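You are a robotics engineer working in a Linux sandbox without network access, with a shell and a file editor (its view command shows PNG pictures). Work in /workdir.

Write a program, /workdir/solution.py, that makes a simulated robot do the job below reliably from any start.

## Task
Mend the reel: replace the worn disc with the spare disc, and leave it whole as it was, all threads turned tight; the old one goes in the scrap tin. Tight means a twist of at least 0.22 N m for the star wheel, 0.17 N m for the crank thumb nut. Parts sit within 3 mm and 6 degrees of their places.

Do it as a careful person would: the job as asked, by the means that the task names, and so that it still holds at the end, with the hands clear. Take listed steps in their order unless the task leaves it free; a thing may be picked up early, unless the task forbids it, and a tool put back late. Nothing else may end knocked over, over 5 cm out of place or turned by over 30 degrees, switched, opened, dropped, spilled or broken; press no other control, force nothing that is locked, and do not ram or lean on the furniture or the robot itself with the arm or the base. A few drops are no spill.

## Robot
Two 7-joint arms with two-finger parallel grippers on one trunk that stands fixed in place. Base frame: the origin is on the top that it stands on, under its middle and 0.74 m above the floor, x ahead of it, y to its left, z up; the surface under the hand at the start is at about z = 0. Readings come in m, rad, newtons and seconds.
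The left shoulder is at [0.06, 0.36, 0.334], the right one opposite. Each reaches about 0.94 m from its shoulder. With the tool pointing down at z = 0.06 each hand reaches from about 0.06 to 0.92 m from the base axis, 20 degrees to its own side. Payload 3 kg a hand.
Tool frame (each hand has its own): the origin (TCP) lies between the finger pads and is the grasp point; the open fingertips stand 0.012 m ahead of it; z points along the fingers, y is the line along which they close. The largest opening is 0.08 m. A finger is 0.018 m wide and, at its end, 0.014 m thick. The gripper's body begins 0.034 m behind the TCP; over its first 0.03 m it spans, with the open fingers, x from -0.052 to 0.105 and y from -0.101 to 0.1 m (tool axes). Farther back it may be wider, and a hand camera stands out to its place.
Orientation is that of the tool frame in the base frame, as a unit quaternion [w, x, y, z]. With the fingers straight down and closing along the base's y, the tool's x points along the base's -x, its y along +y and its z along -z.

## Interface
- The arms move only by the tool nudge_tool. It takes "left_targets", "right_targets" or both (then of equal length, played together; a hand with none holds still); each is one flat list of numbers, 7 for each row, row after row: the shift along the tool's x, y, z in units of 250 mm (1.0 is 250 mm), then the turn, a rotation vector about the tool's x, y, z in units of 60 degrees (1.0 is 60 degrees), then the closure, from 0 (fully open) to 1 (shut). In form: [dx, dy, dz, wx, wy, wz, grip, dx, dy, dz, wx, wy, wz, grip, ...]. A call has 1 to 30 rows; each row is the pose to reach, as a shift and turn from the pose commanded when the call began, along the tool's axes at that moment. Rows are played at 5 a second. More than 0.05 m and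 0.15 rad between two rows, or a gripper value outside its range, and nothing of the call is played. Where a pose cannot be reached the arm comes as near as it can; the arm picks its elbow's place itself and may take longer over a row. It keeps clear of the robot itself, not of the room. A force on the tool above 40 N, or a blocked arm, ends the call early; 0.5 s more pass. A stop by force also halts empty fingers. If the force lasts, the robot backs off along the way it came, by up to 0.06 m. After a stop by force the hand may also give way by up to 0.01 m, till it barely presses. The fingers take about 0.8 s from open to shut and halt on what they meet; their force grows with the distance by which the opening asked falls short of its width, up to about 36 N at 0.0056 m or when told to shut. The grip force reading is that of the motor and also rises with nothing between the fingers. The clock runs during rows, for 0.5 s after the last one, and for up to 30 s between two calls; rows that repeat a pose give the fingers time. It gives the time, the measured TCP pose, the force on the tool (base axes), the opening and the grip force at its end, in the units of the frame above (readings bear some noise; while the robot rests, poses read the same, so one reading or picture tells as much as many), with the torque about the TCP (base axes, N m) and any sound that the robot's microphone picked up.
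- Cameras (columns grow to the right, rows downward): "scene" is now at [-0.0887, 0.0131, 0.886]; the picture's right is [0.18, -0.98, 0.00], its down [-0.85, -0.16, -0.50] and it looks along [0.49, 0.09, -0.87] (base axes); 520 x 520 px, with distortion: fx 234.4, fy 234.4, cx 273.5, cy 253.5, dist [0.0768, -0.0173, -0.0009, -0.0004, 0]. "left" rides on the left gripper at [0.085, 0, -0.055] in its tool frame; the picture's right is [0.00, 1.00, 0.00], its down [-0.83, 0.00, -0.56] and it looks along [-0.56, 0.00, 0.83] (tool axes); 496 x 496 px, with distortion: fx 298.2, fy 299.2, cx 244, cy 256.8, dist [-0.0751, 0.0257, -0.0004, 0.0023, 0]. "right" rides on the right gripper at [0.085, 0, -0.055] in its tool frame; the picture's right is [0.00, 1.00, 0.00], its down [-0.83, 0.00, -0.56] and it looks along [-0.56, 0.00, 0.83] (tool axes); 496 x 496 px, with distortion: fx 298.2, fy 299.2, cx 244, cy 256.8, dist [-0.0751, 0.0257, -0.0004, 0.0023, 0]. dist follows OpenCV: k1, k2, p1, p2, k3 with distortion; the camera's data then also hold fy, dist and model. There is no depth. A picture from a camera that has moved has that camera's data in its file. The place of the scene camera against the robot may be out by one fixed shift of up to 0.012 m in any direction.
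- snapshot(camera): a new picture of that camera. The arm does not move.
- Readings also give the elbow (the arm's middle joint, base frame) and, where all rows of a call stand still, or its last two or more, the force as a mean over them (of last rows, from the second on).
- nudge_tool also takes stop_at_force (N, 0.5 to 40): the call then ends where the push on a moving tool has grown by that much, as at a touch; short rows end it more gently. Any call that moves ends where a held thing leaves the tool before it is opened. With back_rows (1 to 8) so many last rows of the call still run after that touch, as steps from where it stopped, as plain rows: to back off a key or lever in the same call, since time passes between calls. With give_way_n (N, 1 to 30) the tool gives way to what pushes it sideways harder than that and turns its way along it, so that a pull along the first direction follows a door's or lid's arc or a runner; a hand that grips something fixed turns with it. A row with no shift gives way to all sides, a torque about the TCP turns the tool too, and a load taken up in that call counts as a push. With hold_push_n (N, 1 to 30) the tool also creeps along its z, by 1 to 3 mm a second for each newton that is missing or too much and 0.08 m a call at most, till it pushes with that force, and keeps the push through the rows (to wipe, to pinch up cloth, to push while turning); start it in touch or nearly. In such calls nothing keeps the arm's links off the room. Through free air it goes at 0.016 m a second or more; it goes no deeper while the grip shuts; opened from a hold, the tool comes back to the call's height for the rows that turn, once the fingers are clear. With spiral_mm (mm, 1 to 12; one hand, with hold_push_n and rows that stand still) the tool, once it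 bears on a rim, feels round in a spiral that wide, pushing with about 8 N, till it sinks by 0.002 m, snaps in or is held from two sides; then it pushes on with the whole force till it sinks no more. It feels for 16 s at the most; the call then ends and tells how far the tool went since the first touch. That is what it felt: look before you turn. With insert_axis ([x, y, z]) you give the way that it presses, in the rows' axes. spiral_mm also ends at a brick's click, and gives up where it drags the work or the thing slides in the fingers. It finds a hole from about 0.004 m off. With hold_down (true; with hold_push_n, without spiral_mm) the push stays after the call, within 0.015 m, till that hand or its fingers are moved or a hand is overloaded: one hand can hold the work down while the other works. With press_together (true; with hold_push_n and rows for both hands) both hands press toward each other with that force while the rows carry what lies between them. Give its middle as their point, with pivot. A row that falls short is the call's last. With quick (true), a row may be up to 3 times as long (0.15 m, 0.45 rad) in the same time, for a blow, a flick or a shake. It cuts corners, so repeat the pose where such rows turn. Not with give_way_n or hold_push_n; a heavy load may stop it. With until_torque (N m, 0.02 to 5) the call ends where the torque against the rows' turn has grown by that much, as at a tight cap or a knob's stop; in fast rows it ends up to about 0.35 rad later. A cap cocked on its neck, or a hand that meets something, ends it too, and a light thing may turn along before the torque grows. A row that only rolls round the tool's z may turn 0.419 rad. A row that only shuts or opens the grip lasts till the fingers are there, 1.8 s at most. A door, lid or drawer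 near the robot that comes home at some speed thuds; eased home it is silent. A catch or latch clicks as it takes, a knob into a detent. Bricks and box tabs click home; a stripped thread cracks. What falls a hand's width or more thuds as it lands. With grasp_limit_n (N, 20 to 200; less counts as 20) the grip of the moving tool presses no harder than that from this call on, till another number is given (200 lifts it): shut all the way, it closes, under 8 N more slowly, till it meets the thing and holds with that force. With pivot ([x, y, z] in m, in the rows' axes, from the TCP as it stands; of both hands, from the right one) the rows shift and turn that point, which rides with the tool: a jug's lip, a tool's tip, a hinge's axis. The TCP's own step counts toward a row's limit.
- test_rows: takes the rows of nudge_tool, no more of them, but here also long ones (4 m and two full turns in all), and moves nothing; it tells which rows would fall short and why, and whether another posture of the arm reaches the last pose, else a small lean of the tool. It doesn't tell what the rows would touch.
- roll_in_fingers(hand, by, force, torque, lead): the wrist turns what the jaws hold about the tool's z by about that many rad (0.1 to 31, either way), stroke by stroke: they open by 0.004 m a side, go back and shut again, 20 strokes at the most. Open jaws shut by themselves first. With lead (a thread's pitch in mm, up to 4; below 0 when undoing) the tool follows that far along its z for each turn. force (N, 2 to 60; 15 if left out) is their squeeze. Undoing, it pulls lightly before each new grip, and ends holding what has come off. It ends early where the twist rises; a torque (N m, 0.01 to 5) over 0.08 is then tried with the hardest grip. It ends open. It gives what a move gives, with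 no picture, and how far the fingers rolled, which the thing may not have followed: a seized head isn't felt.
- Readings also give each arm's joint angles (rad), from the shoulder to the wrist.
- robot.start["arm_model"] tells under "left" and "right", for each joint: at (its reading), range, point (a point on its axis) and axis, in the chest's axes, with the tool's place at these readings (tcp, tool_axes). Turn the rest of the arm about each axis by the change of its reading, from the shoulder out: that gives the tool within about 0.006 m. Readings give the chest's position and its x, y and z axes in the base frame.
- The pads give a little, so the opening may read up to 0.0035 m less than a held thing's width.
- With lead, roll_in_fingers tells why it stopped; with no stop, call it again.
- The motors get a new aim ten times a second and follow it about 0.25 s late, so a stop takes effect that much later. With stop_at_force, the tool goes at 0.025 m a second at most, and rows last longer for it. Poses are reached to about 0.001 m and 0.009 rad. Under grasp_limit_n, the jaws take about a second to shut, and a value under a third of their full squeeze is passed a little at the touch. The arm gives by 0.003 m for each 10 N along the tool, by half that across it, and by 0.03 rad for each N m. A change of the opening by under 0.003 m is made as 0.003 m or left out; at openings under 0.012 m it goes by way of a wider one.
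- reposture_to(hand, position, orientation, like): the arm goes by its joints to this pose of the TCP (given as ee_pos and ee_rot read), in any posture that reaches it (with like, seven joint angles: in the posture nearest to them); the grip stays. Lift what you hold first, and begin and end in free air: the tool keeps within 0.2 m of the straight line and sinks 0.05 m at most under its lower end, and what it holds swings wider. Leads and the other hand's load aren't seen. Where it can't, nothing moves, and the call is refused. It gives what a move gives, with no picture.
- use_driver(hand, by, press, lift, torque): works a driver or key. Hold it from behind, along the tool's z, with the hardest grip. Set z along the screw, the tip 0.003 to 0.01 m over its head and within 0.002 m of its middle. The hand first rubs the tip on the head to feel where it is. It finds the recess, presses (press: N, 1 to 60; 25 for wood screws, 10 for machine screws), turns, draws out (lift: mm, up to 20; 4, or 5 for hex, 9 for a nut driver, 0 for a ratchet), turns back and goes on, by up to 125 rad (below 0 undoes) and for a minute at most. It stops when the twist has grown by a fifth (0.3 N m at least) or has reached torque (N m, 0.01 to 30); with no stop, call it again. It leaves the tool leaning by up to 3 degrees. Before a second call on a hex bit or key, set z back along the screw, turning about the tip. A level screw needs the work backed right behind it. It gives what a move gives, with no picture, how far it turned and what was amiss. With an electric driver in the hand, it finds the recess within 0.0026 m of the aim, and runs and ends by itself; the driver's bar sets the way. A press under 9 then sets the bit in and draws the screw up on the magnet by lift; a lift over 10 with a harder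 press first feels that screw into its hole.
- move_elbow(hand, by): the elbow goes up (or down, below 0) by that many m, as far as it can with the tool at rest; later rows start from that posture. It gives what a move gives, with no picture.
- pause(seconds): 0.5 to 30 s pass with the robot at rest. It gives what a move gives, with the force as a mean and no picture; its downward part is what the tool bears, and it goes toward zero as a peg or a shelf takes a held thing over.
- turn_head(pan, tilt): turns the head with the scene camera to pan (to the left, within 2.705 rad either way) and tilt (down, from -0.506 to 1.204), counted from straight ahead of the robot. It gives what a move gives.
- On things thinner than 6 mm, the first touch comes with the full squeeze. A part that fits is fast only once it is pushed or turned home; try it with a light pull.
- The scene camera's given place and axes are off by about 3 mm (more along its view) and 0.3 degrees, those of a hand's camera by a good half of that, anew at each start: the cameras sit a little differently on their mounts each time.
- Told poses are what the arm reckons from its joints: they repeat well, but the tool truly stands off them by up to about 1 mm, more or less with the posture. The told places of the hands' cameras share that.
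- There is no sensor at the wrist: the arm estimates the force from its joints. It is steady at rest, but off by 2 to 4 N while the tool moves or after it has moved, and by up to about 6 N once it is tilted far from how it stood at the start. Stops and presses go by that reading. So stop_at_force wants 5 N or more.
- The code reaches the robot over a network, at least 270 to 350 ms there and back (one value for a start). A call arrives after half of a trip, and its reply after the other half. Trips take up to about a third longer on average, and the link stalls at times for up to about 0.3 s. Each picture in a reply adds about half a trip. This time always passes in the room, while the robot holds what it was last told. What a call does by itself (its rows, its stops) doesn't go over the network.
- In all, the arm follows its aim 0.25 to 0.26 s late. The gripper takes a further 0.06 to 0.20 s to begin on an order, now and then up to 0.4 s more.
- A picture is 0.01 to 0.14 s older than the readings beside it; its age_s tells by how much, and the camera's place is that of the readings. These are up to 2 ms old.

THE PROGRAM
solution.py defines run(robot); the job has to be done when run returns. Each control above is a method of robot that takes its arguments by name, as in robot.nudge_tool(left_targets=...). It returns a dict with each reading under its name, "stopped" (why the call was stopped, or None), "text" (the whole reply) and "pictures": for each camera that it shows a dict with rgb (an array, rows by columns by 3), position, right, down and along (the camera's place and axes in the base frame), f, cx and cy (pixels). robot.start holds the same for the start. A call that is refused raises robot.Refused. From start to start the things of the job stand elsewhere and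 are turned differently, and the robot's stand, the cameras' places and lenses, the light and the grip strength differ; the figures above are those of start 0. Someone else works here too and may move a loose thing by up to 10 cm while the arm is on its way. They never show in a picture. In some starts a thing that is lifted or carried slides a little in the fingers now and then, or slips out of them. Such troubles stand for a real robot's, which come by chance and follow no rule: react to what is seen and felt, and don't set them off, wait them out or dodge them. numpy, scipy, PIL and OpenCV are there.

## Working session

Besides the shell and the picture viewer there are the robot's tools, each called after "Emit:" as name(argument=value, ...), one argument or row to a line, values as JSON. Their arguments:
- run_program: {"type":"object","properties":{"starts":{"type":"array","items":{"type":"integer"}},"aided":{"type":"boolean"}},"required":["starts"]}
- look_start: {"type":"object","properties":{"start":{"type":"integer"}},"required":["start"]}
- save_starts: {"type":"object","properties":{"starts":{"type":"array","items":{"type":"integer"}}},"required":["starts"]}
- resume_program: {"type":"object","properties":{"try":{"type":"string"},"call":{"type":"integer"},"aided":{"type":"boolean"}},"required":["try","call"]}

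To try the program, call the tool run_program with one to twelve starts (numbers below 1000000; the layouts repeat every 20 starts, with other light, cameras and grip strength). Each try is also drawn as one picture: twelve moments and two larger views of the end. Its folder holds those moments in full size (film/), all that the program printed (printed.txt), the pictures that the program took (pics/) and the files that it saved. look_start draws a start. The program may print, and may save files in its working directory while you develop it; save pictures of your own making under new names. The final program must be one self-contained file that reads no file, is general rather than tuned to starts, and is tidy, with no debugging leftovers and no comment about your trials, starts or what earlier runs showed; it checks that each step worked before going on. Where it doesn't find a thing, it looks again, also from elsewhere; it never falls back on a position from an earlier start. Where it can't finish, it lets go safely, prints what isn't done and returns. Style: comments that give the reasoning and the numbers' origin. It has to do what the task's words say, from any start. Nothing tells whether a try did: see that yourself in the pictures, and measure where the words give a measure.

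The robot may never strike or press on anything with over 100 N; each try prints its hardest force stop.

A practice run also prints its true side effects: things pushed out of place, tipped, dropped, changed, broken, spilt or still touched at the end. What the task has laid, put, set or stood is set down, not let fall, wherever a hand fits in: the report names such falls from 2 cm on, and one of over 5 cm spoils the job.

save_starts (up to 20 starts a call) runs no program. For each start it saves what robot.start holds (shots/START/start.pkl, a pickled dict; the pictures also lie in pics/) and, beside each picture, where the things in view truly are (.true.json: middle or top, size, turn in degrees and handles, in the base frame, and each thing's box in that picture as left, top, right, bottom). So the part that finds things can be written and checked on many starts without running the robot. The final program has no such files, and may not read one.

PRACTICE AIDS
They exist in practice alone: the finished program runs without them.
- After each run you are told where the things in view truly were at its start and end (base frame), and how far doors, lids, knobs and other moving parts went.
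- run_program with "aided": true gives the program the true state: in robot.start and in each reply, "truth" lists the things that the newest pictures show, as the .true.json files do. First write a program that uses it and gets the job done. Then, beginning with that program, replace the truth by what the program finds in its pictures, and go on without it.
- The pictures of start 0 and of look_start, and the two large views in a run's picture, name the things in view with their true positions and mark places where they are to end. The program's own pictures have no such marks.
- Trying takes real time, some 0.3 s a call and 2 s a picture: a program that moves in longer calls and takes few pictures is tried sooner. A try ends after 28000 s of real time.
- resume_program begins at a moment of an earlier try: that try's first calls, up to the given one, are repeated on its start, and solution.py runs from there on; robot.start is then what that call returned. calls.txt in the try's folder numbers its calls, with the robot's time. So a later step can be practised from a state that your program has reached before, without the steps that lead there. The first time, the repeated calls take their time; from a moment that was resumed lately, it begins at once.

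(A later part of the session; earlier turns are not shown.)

```bash
cd /workdir; ls -la . src dev runs; cat src/a_head.py
```

```text
.:
total 48
drwxr-xr-x  8 agent agent 4096 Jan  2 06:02 .
drwxr-xr-x 22 root  root  4096 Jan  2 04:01 ..
drwxr-xr-x  2 agent agent 4096 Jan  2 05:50 dev
drwxr-xr-x  2 agent agent 4096 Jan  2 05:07 pics
drwxr-xr-x 21 agent agent 4096 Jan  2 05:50 runs
drwxr-xr-x 22 agent agent 4096 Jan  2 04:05 shots
-rw-r--r--  1 agent agent 9179 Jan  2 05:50 solution.py
drwxr-xr-x  2 agent agent 4096 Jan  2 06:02 src
drwxr-xr-x  3 agent agent 4096 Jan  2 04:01 start0
-rw-r--r--  1 agent agent  598 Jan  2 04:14 tab.py

dev:
total 100
drwxr-xr-x 2 agent agent 4096 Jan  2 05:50 .
drwxr-xr-x 8 agent agent 4096 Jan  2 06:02 ..
-rw-r--r-- 1 agent agent 1885 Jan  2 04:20 cam.py
-rw-r--r-- 1 agent agent  780 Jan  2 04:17 e1.py
-rw-r--r-- 1 agent agent 1133 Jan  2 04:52 e10.py
-rw-r--r-- 1 agent agent 1236 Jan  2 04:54 e11.py
-rw-r--r-- 1 agent agent 1679 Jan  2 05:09 e12.py
-rw-r--r-- 1 agent agent 2176 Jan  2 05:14 e13.py
-rw-r--r-- 1 agent agent 1803 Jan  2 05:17 e14.py
-rw-r--r-- 1 agent agent 1246 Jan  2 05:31 e15.py
-rw-r--r-- 1 agent agent 1158 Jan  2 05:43 e16.py
-rw-r--r-- 1 agent agent 1102 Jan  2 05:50 e17.py
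-rw-r--r-- 1 agent agent 1411 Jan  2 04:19 e2.py
-rw-r--r-- 1 agent agent  991 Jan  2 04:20 e3.py
-rw-r--r-- 1 agent agent 1618 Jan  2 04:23 e4.py
-rw-r--r-- 1 agent agent 1064 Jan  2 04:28 e5.py
-rw-r--r-- 1 agent agent 1820 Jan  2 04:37 e6.py
-rw-r--r-- 1 agent agent 1170 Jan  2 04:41 e7.py
-rw-r--r-- 1 agent agent 1389 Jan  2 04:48 e8.py
-rw-r--r-- 1 agent agent  377 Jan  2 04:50 e9.py
-rw-r--r-- 1 agent agent 8092 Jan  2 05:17 lib0.py
-rw-r--r-- 1 agent agent 8077 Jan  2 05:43 lib1.py
-rw-r--r-- 1 agent agent 1166 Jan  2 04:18 mont.py

runs:
total 84
drwxr-xr-x 21 agent agent 4096 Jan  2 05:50 .
drwxr-xr-x  8 agent agent 4096 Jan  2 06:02 ..
drwxr-xr-x  3 agent agent 4096 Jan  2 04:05 002_start1
drwxr-xr-x  4 agent agent 4096 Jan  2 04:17 003_start0
drwxr-xr-x  4 agent agent 4096 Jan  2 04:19 004_start0
drwxr-xr-x  4 agent agent 4096 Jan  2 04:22 005_start0
drwxr-xr-x  4 agent agent 4096 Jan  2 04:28 006_start0
drwxr-xr-x  4 agent agent 4096 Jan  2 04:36 007_start0
drwxr-xr-x  4 agent agent 4096 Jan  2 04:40 008_start0
drwxr-xr-x  4 agent agent 4096 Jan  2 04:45 009_start0
drwxr-xr-x  4 agent agent 4096 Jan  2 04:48 010_start0
drwxr-xr-x  4 agent agent 4096 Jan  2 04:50 011_start0
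drwxr-xr-x  4 agent agent 4096 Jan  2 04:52 012_start0
drwxr-xr-x  4 agent agent 4096 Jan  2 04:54 013_start0
drwxr-xr-x  4 agent agent 4096 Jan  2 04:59 014_start0
drwxr-xr-x  4 agent agent 4096 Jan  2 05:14 015_start0
drwxr-xr-x  4 agent agent 4096 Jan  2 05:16 016_start0
drwxr-xr-x  4 agent agent 4096 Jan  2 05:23 017_start0
drwxr-xr-x  4 agent agent 4096 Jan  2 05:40 018_start0
drwxr-xr-x  4 agent agent 4096 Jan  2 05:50 019_start0
drwxr-xr-x  4 agent agent 4096 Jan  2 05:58 020_start0

src:
total 28
drwxr-xr-x 2 agent agent  4096 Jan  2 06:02 .
drwxr-xr-x 8 agent agent  4096 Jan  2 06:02 ..
-rw-r--r-- 1 agent agent  5405 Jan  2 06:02 a_head.py
-rw-r--r-- 1 agent agent 10713 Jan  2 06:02 b_arm.py
"""Mend the trolling reel: swap the worn drag disc for the spare and build the reel up again.

The stack on the shaft is, from the top: thumb nut, crank, star wheel, sleeve, cover, pressure
plate, worn disc. The right hand takes these off one by one and stands them on the bench, lays the
worn disc in the tin, and puts the spare disc and the others back in reverse order.

Lengths are in m and angles in degrees, except in the outline models, which are drawn in mm.
"""
from dataclasses import dataclass

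import cv2
import numpy as np
from scipy.spatial.transform import Rotation

MM = 0.001
UP = np.array([0.0, 0.0, 1.0])


class Trouble(Exception):
    """A step did not work; the text says which."""


class Slipped(Trouble):
    """The part in the hand has left the fingers."""


def spin(angle):
    """Rotation about the vertical, counter-clockwise from above."""
    return Rotation.from_euler('z', angle, degrees=True).as_matrix()


def wrap(angle, period=360.0):
    return (angle + period / 2) % period - period / 2


def bearing(v):
    return float(np.degrees(np.arctan2(v[1], v[0])))


def hand_axes(heading, tilt=0.0):
    """Tool axes with the camera on the side `heading`, the fingers leaning `tilt` that way."""
    lean = Rotation.from_euler('y', tilt, degrees=True).as_matrix()
    return spin(heading) @ np.diag([1.0, -1.0, -1.0]) @ lean


def heading_of(axes):
    return bearing(axes[:, 1]) + 90.0


def circle(x, y, radius, count=24):
    a = np.arange(count) * 2 * np.pi / count
    return np.c_[x + radius * np.cos(a), y + radius * np.sin(a)]


def box(x0, x1, y0, y1):
    return np.array([[x0, y0], [x1, y0], [x1, y1], [x0, y1]], float)


# ---------------------------------------------------------------------------------------------
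# The things. Sizes and heights are measured on the reel; its frame has the origin on the bench
# under the shaft, x toward the crank's knob and y toward the black foot.

STUD_TOP = 0.176    # tip of the shaft
PITCH = 1.25 * MM   # of both threads, right-handed
HOVER = 0.31        # the hand travels at this height; the leaflet, the tallest thing, is 0.265
TIN_FLOOR = 0.004
# The palm would meet the tip of the shaft before upright fingers reach the lowest four parts.
# Leaning this much it passes the shaft by 20 mm and still clears the bench.
LEAN = 45.0


@dataclass(frozen=True, eq=False)
class Thing:
    name: str
    solids: list            # (footprint in mm, top in mm), for keeping clear of it
    seat: float = 0.0       # height of its underside on the reel
    width: float = 0.0      # what the jaws read on it
    opening: float = 0.0    # jaws while passing it
    hold: float = 0.0       # height of the pads' middle over its underside
    tilt: float = 0.0       # lean of the hand that fits it
    aside: float = 0.0      # its axis lies this far along the jaws' line from their middle
    period: float = 0.0     # it looks the same after this turn; 0 for round things
    twist: float = 0.0      # its direction less the hand's heading when gripped

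    def anchor(self, tilt):
        """Middle of the underside, in tool axes, when well gripped. The pads' middle is 3 mm
        ahead of the TCP."""
        return np.array([0.0, self.aside, 3 * MM]) + hand_axes(0, tilt).T @ (-self.hold * UP)


def round_solid(radius, top):
    return [(circle(0, 0, radius), top)]


# Upright pads reach 9 mm below their middle and leaning ones 12.8 mm, so each `hold` leaves 1 to
# 3 mm to whatever the part rests on.
NUT = Thing('thumb nut', round_solid(13, 16), 0.169, 0.024, 0.033, 0.012)
CRANK = Thing('crank', [(box(-41, 66, -11, 11), 23), (circle(55, 0, 11), 38)],
              0.161, 0.022, 0.036, 0.0105, period=360)
# One pad takes an arm's tip (28 mm out) and the other sits in the notch opposite (18 mm out).
# That grip locks by its shape, whereas a grip on two tips slides off under torque.
STAR = Thing('star wheel', round_solid(29, 11), 0.149, 0.045, 0.076, 0.0105,
             aside=-5 * MM, period=72, twist=-90)
SLEEVE = Thing('sleeve', round_solid(9, 16), 0.133, 0.017, 0.032, 0.012)
COVER = Thing('cover', round_solid(28, 36), 0.097, 0.055, 0.070, 0.015, LEAN)
PLATE = Thing('pressure plate', round_solid(23, 16), 0.105, 0.045, 0.060, 0.0138, LEAN)
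WORN = Thing('worn disc', round_solid(23, 9), 0.096, 0.045, 0.060, 0.0138, LEAN)
SPARE = Thing('spare disc', round_solid(23, 9), 0.096, 0.045, 0.060, 0.0138, LEAN)
STACK = (NUT, CRANK, STAR, SLEEVE, COVER, PLATE, WORN)

REEL = Thing('reel', [(box(-75, 75, -45, 117), 14), (circle(0, 18, 54), 89),
                      (box(-45, 45, 60, 100), 92), (circle(0, 0, 26), 96), (circle(0, 0, 6), 176)],
             period=360)
TIN = Thing('scrap tin', [(box(x0, x1, y0, y1), 28) for x0, x1, y0, y1 in (
    (-55, 55, -45, -42), (-55, 55, 42, 45), (-55, -52, -45, 45), (52, 55, -45, 45))], period=180)
# The leaflet stands as a tent, 420 mm long, 193 mm deep and 265 mm high.
LEAFLET = Thing('leaflet', [(box(-212, 212, -98 * k / 8, 98 * k / 8), 268 * (9 - k) / 8)
                            for k in range(1, 9)], period=180)


@dataclass
class Place:
    """Where a thing is: the middle of its underside, and its direction."""
    at: np.ndarray
    yaw: float = 0.0


@dataclass
class Held:
    """What the hand carries: its underside in tool axes, its direction against the heading."""
    part: Thing
    anchor: np.ndarray
    twist: float
    tilt: float
```

```bash
cd /workdir; cat src/b_arm.py
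```

```text
# ---------------------------------------------------------------------------------------------
# Moving the arm

class Arm:
    """One arm. Rows count from the pose last commanded, which the robot does not tell, and under
    load that is not the measured one; so it is kept here, as `p` and `axes`."""

    def __init__(self, robot, side):
        self.robot, self.side, self.reply = robot, side, robot.start
        self.p, self.axes = self.measured()
        self.grip = 0.0
        model = robot.start['arm_model'][side]
        chest = np.array(robot.start['chest position'])
        self.rest = np.array(model['at'])
        self.limits = np.array(model['range'])
        self.joints = np.array(model['point']) + chest
        self.hinges = np.array(model['axis']) / np.linalg.norm(model['axis'], axis=1)[:, None]
        self.rest_tcp = np.array(model['tcp']) + chest
        self.rest_axes = Rotation.from_matrix(np.array(model['tool_axes']).T).as_matrix()

    def read(self, name):
        return self.reply[f'{self.side}_{name}']

    def measured(self):
        w, x, y, z = self.read('ee_rot')
        return np.array(self.read('ee_pos')), Rotation.from_quat([x, y, z, w]).as_matrix()

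    def forward(self, angles):
        """TCP, tool axes, and a point on and the direction of each joint's axis."""
        turn, shift, points, hinges = np.eye(3), np.zeros(3), [], []
        for joint, hinge, angle in zip(self.joints, self.hinges, angles - self.rest):
            points.append(turn @ joint + shift)
            hinges.append(turn @ hinge)
            step = cv2.Rodrigues(hinges[-1] * angle)[0]
            turn, shift = step @ turn, step @ (shift - points[-1]) + points[-1]
        return turn @ self.rest_tcp + shift, turn @ self.rest_axes, np.array(points), np.array(hinges)

    def easy_heading(self, p):
        """The heading at which the last joint is in the middle of its range."""
        return bearing(p - self.joints[0]) + 225.0

    def posture(self, p, axes, angles=None):
        """Elbow-up joint angles for a pose, 0.15 rad inside their limits; None if there are none."""
        low, high = self.limits[:, 0] + 0.15, self.limits[:, 1] - 0.15
        if angles is None:
            roll = self.limits[6].mean() - np.radians(wrap(heading_of(axes) - self.easy_heading(p)))
            angles = np.array([np.radians(bearing(p - self.joints[0])), 0.1, 0, 2.1, 0, 1.0, roll])
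        for step in range(70):
            tcp, now, points, hinges = self.forward(angles)
            miss = np.r_[p - tcp, 0.3 * cv2.Rodrigues(axes @ now.T)[0].ravel()]
            jacobian = np.r_[np.cross(hinges, tcp - points).T, 0.3 * hinges.T]
            inverse = jacobian.T @ np.linalg.inv(jacobian @ jacobian.T + 1e-4 * np.eye(6))
            change = inverse @ miss
            if step < 45:
                # The spare freedom keeps the elbow over the arm and the joints off their limits.
                wish = 0.5 * (np.maximum(0, low + 0.3 - angles) - np.maximum(0, angles - high + 0.3))
                wish[2] -= 0.3 * angles[2]
                change += wish - inverse @ jacobian @ wish
            angles = np.clip(angles + change * min(1, 0.4 / (np.abs(change).max() + 1e-9)), low, high)
        return angles if np.linalg.norm(miss) < 0.5 * MM else None

    def rows(self, poses):
        return [float(v) for p, axes, grip in poses for v in np.r_[
            self.axes.T @ (p - self.p) / 0.25,
            Rotation.from_matrix(self.axes.T @ axes).as_rotvec() / (np.pi / 3), grip]]

    def play(self, poses, **options):
        """Go through (TCP, axes, grip) poses; False if one of the options ended that early."""
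        for first in range(0, len(poses), 30):
            batch = poses[first:first + 30]
            self.reply = self.robot.nudge_tool(**{f'{self.side}_targets': self.rows(batch)}, **options)
            goal, axes, self.grip = batch[-1]
            stop = self.reply['stopped']
            if not stop:
                self.p, self.axes = goal, axes
                if np.linalg.norm(self.measured()[0] - goal) > 0.008:
                    self.p, self.axes = self.measured()
                    raise Trouble('the arm fell short of a pose')
                continue
            if "row's line" in stop:
                way = (goal - self.p) / (np.linalg.norm(goal - self.p) + 1e-9)
                self.p = self.p + way * (way @ (self.measured()[0] - self.p))
            else:
                self.p, self.axes = self.measured()
            if 'left the tool' in stop:
                raise Slipped('a part slipped out of the fingers')
            if not options or 'limit' in stop:
                raise Trouble(f'the arm was {stop}')
            return False
        return True

    def line(self, p, step):
        count = max(1, int(np.ceil(np.linalg.norm(p - self.p) / step)))
        return [(self.p + (p - self.p) * i / count, self.axes, self.grip) for i in range(1, count + 1)]

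    def move(self, p):
        """Straight through free air. The arm lags by a row, so the last one is given twice."""
        poses = self.line(p, 0.04)
        self.play(poses + poses[-1:])

    def feel(self, z, force=5.0):
        """Straight up or down to height z; False if something was met on the way."""
        return self.play(self.line(np.r_[self.p[:2], z], 4 * MM), stop_at_force=force)

    def rise(self, z=HOVER):
        if self.p[2] < z - MM:
            self.move(np.r_[self.p[:2], z])

    def jaws(self, opening):
        self.play([(self.p, self.axes, 1 - opening / 0.08)])
        return self.read('opening')

    def swing(self, p, axes, angles):
        """To a pose by the joints. This also ends any drift of the elbow and of the kept pose."""
        x, y, z, w = Rotation.from_matrix(axes).as_quat().tolist()
        try:
            self.reply = self.robot.reposture_to(
                hand=self.side, position=p.tolist(), orientation=[w, x, y, z], like=angles.tolist())
        except self.robot.Refused:
            return False
        there = not self.reply['stopped'] and np.linalg.norm(self.measured()[0] - p) < 0.005
        self.p, self.axes = (p, axes) if there else self.measured()
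        return there

    def can_reach(self, p):
        """Whether the way straight to p is clear of the robot's own body and limits."""
        rows = self.rows(self.line(p, 0.04))
        return 'every row is in reach' in self.robot.test_rows(**{f'{self.side}_targets': rows})['text']

    def roll(self, angle):
        """Round the tool's own upright axis, where rows may be 24 degrees."""
        count = int(np.ceil(abs(angle) / 23))
        return [(self.p, spin(angle * i / count) @ self.axes, self.grip) for i in range(1, count + 1)]

    def orbit(self, centre, angle, step=8.0):
        """Round an upright thread through `centre`, following its pitch."""
        poses = []
        for a in np.linspace(0, angle, int(np.ceil(abs(angle) / step)) + 1)[1:]:
            p = centre + spin(a) @ (self.p - centre) + UP * PITCH * a / 360
            poses.append((p, spin(a) @ self.axes, self.grip))
        return poses


# ---------------------------------------------------------------------------------------------
# Keeping clear of things

def block(xs, ys, zs, step):
    """Points on the faces of a box given in mm."""
    grid = np.stack(np.meshgrid(*[np.linspace(a, b, int(np.ceil((b - a) / step)) + 1)
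                                  for a, b in (xs, ys, zs)]), -1).reshape(-1, 3)
    return grid[((grid == grid.min(0)) | (grid == grid.max(0))).any(1)] * MM


# The gripper's body in tool axes, from its data sheet and from pictures of it: palm, motor
# housing, box, camera with its bracket, and wrist.
BODY = np.vstack([block((-21, 21), (-102, 102), (-64, -34), 10),
                  block((-33, 33), (-102, 102), (-105, -64), 14),
                  block((-53, -28), (-35, 35), (-86, -47), 10),
                  block((74, 114), (-24, 24), (-86, -49), 10),
                  block((30, 80), (-24, 24), (-90, -68), 12),
                  block((-46, 46), (-46, 46), (-200, -105), 16)])


def hand_points(opening):
    """The hand in tool axes. A finger is 14 mm thick at the pad and stands 26 mm out higher up."""
    finger = []
    for z in np.arange(12, -37, -4.0):
        out = np.interp(-z, [4, 25], [14.5, 26])
        finger += [(x, y, z) for x in (-9.5, -3, 3, 9.5) for y in np.linspace(0, out, 5)]
    finger = np.array(finger) * MM + [0, opening / 2, 0]
    return np.vstack([finger, finger * [1, -1, 1], BODY])


def footprints(thing, place):
    return [(outline * MM @ spin(place.yaw)[:2, :2].T + place.at[:2], place.at[2] + top * MM)
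            for outline, top in thing.solids]


class HeightMap:
    """The height of whatever stands on the bench, grown by a margin. The hand comes down from
    above, so a pose that is over the map has a clear way to it as well."""
    CELL, CORNER, SIZE = 2 * MM, np.array([-0.3, -0.8]), 800
    # The robot's post and the feet of its two arms, with the left arm's shoulder.
    ROBOT = [(circle(0, 0, 0.06), 1.0), (circle(0.06, 0.36, 0.14), 0.45), (circle(0.06, -0.36, 0.12), 0.2)]

    def __init__(self, places, margin):
        self.top = np.full((self.SIZE, self.SIZE), -1.0, np.float32)
        solids = self.ROBOT + [s for thing, place in places.items() for s in footprints(thing, place)]
        for outline, top in sorted(solids, key=lambda solid: solid[1]):
            cv2.fillPoly(self.top, [self.cells(outline)], float(top + margin / 2))
        across = 2 * round(margin / self.CELL) + 1
        self.top = cv2.dilate(self.top, cv2.getStructuringElement(cv2.MORPH_ELLIPSE, (across, across)))

    def cells(self, points):
        return np.clip(np.rint((points[..., :2] - self.CORNER) / self.CELL), 0, self.SIZE - 1).astype(np.int32)

    def clears(self, points):
        cells = self.cells(points)
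        return bool((points[:, 2] > self.top[cells[:, 1], cells[:, 0]]).all())

    def room(self, spots):
        """Distance from each spot to the nearest thing."""
        cells = self.cells(spots)
        away = cv2.distanceTransform((self.top < 0).astype(np.uint8), cv2.DIST_L2, 5)
        return away[cells[:, 1], cells[:, 0]] * self.CELL


def arm_points(arm, angles):
    """The underside of the wrist and of the forearm's outer half, taken as 75 mm in radius."""
    joints = arm.forward(angles)[2]
    spine = np.vstack([np.linspace((joints[3] + joints[4]) / 2, joints[4], 6),
                       np.linspace(joints[4], joints[6], 4)])
    shell = np.vstack([np.c_[circle(0, 0, r, 12), np.full(12, -np.sqrt(0.075 ** 2 - r ** 2))]
                       for r in (0.0, 0.04, 0.065, 0.075)])
    return (spine[:, None] + shell).reshape(-1, 3)
```

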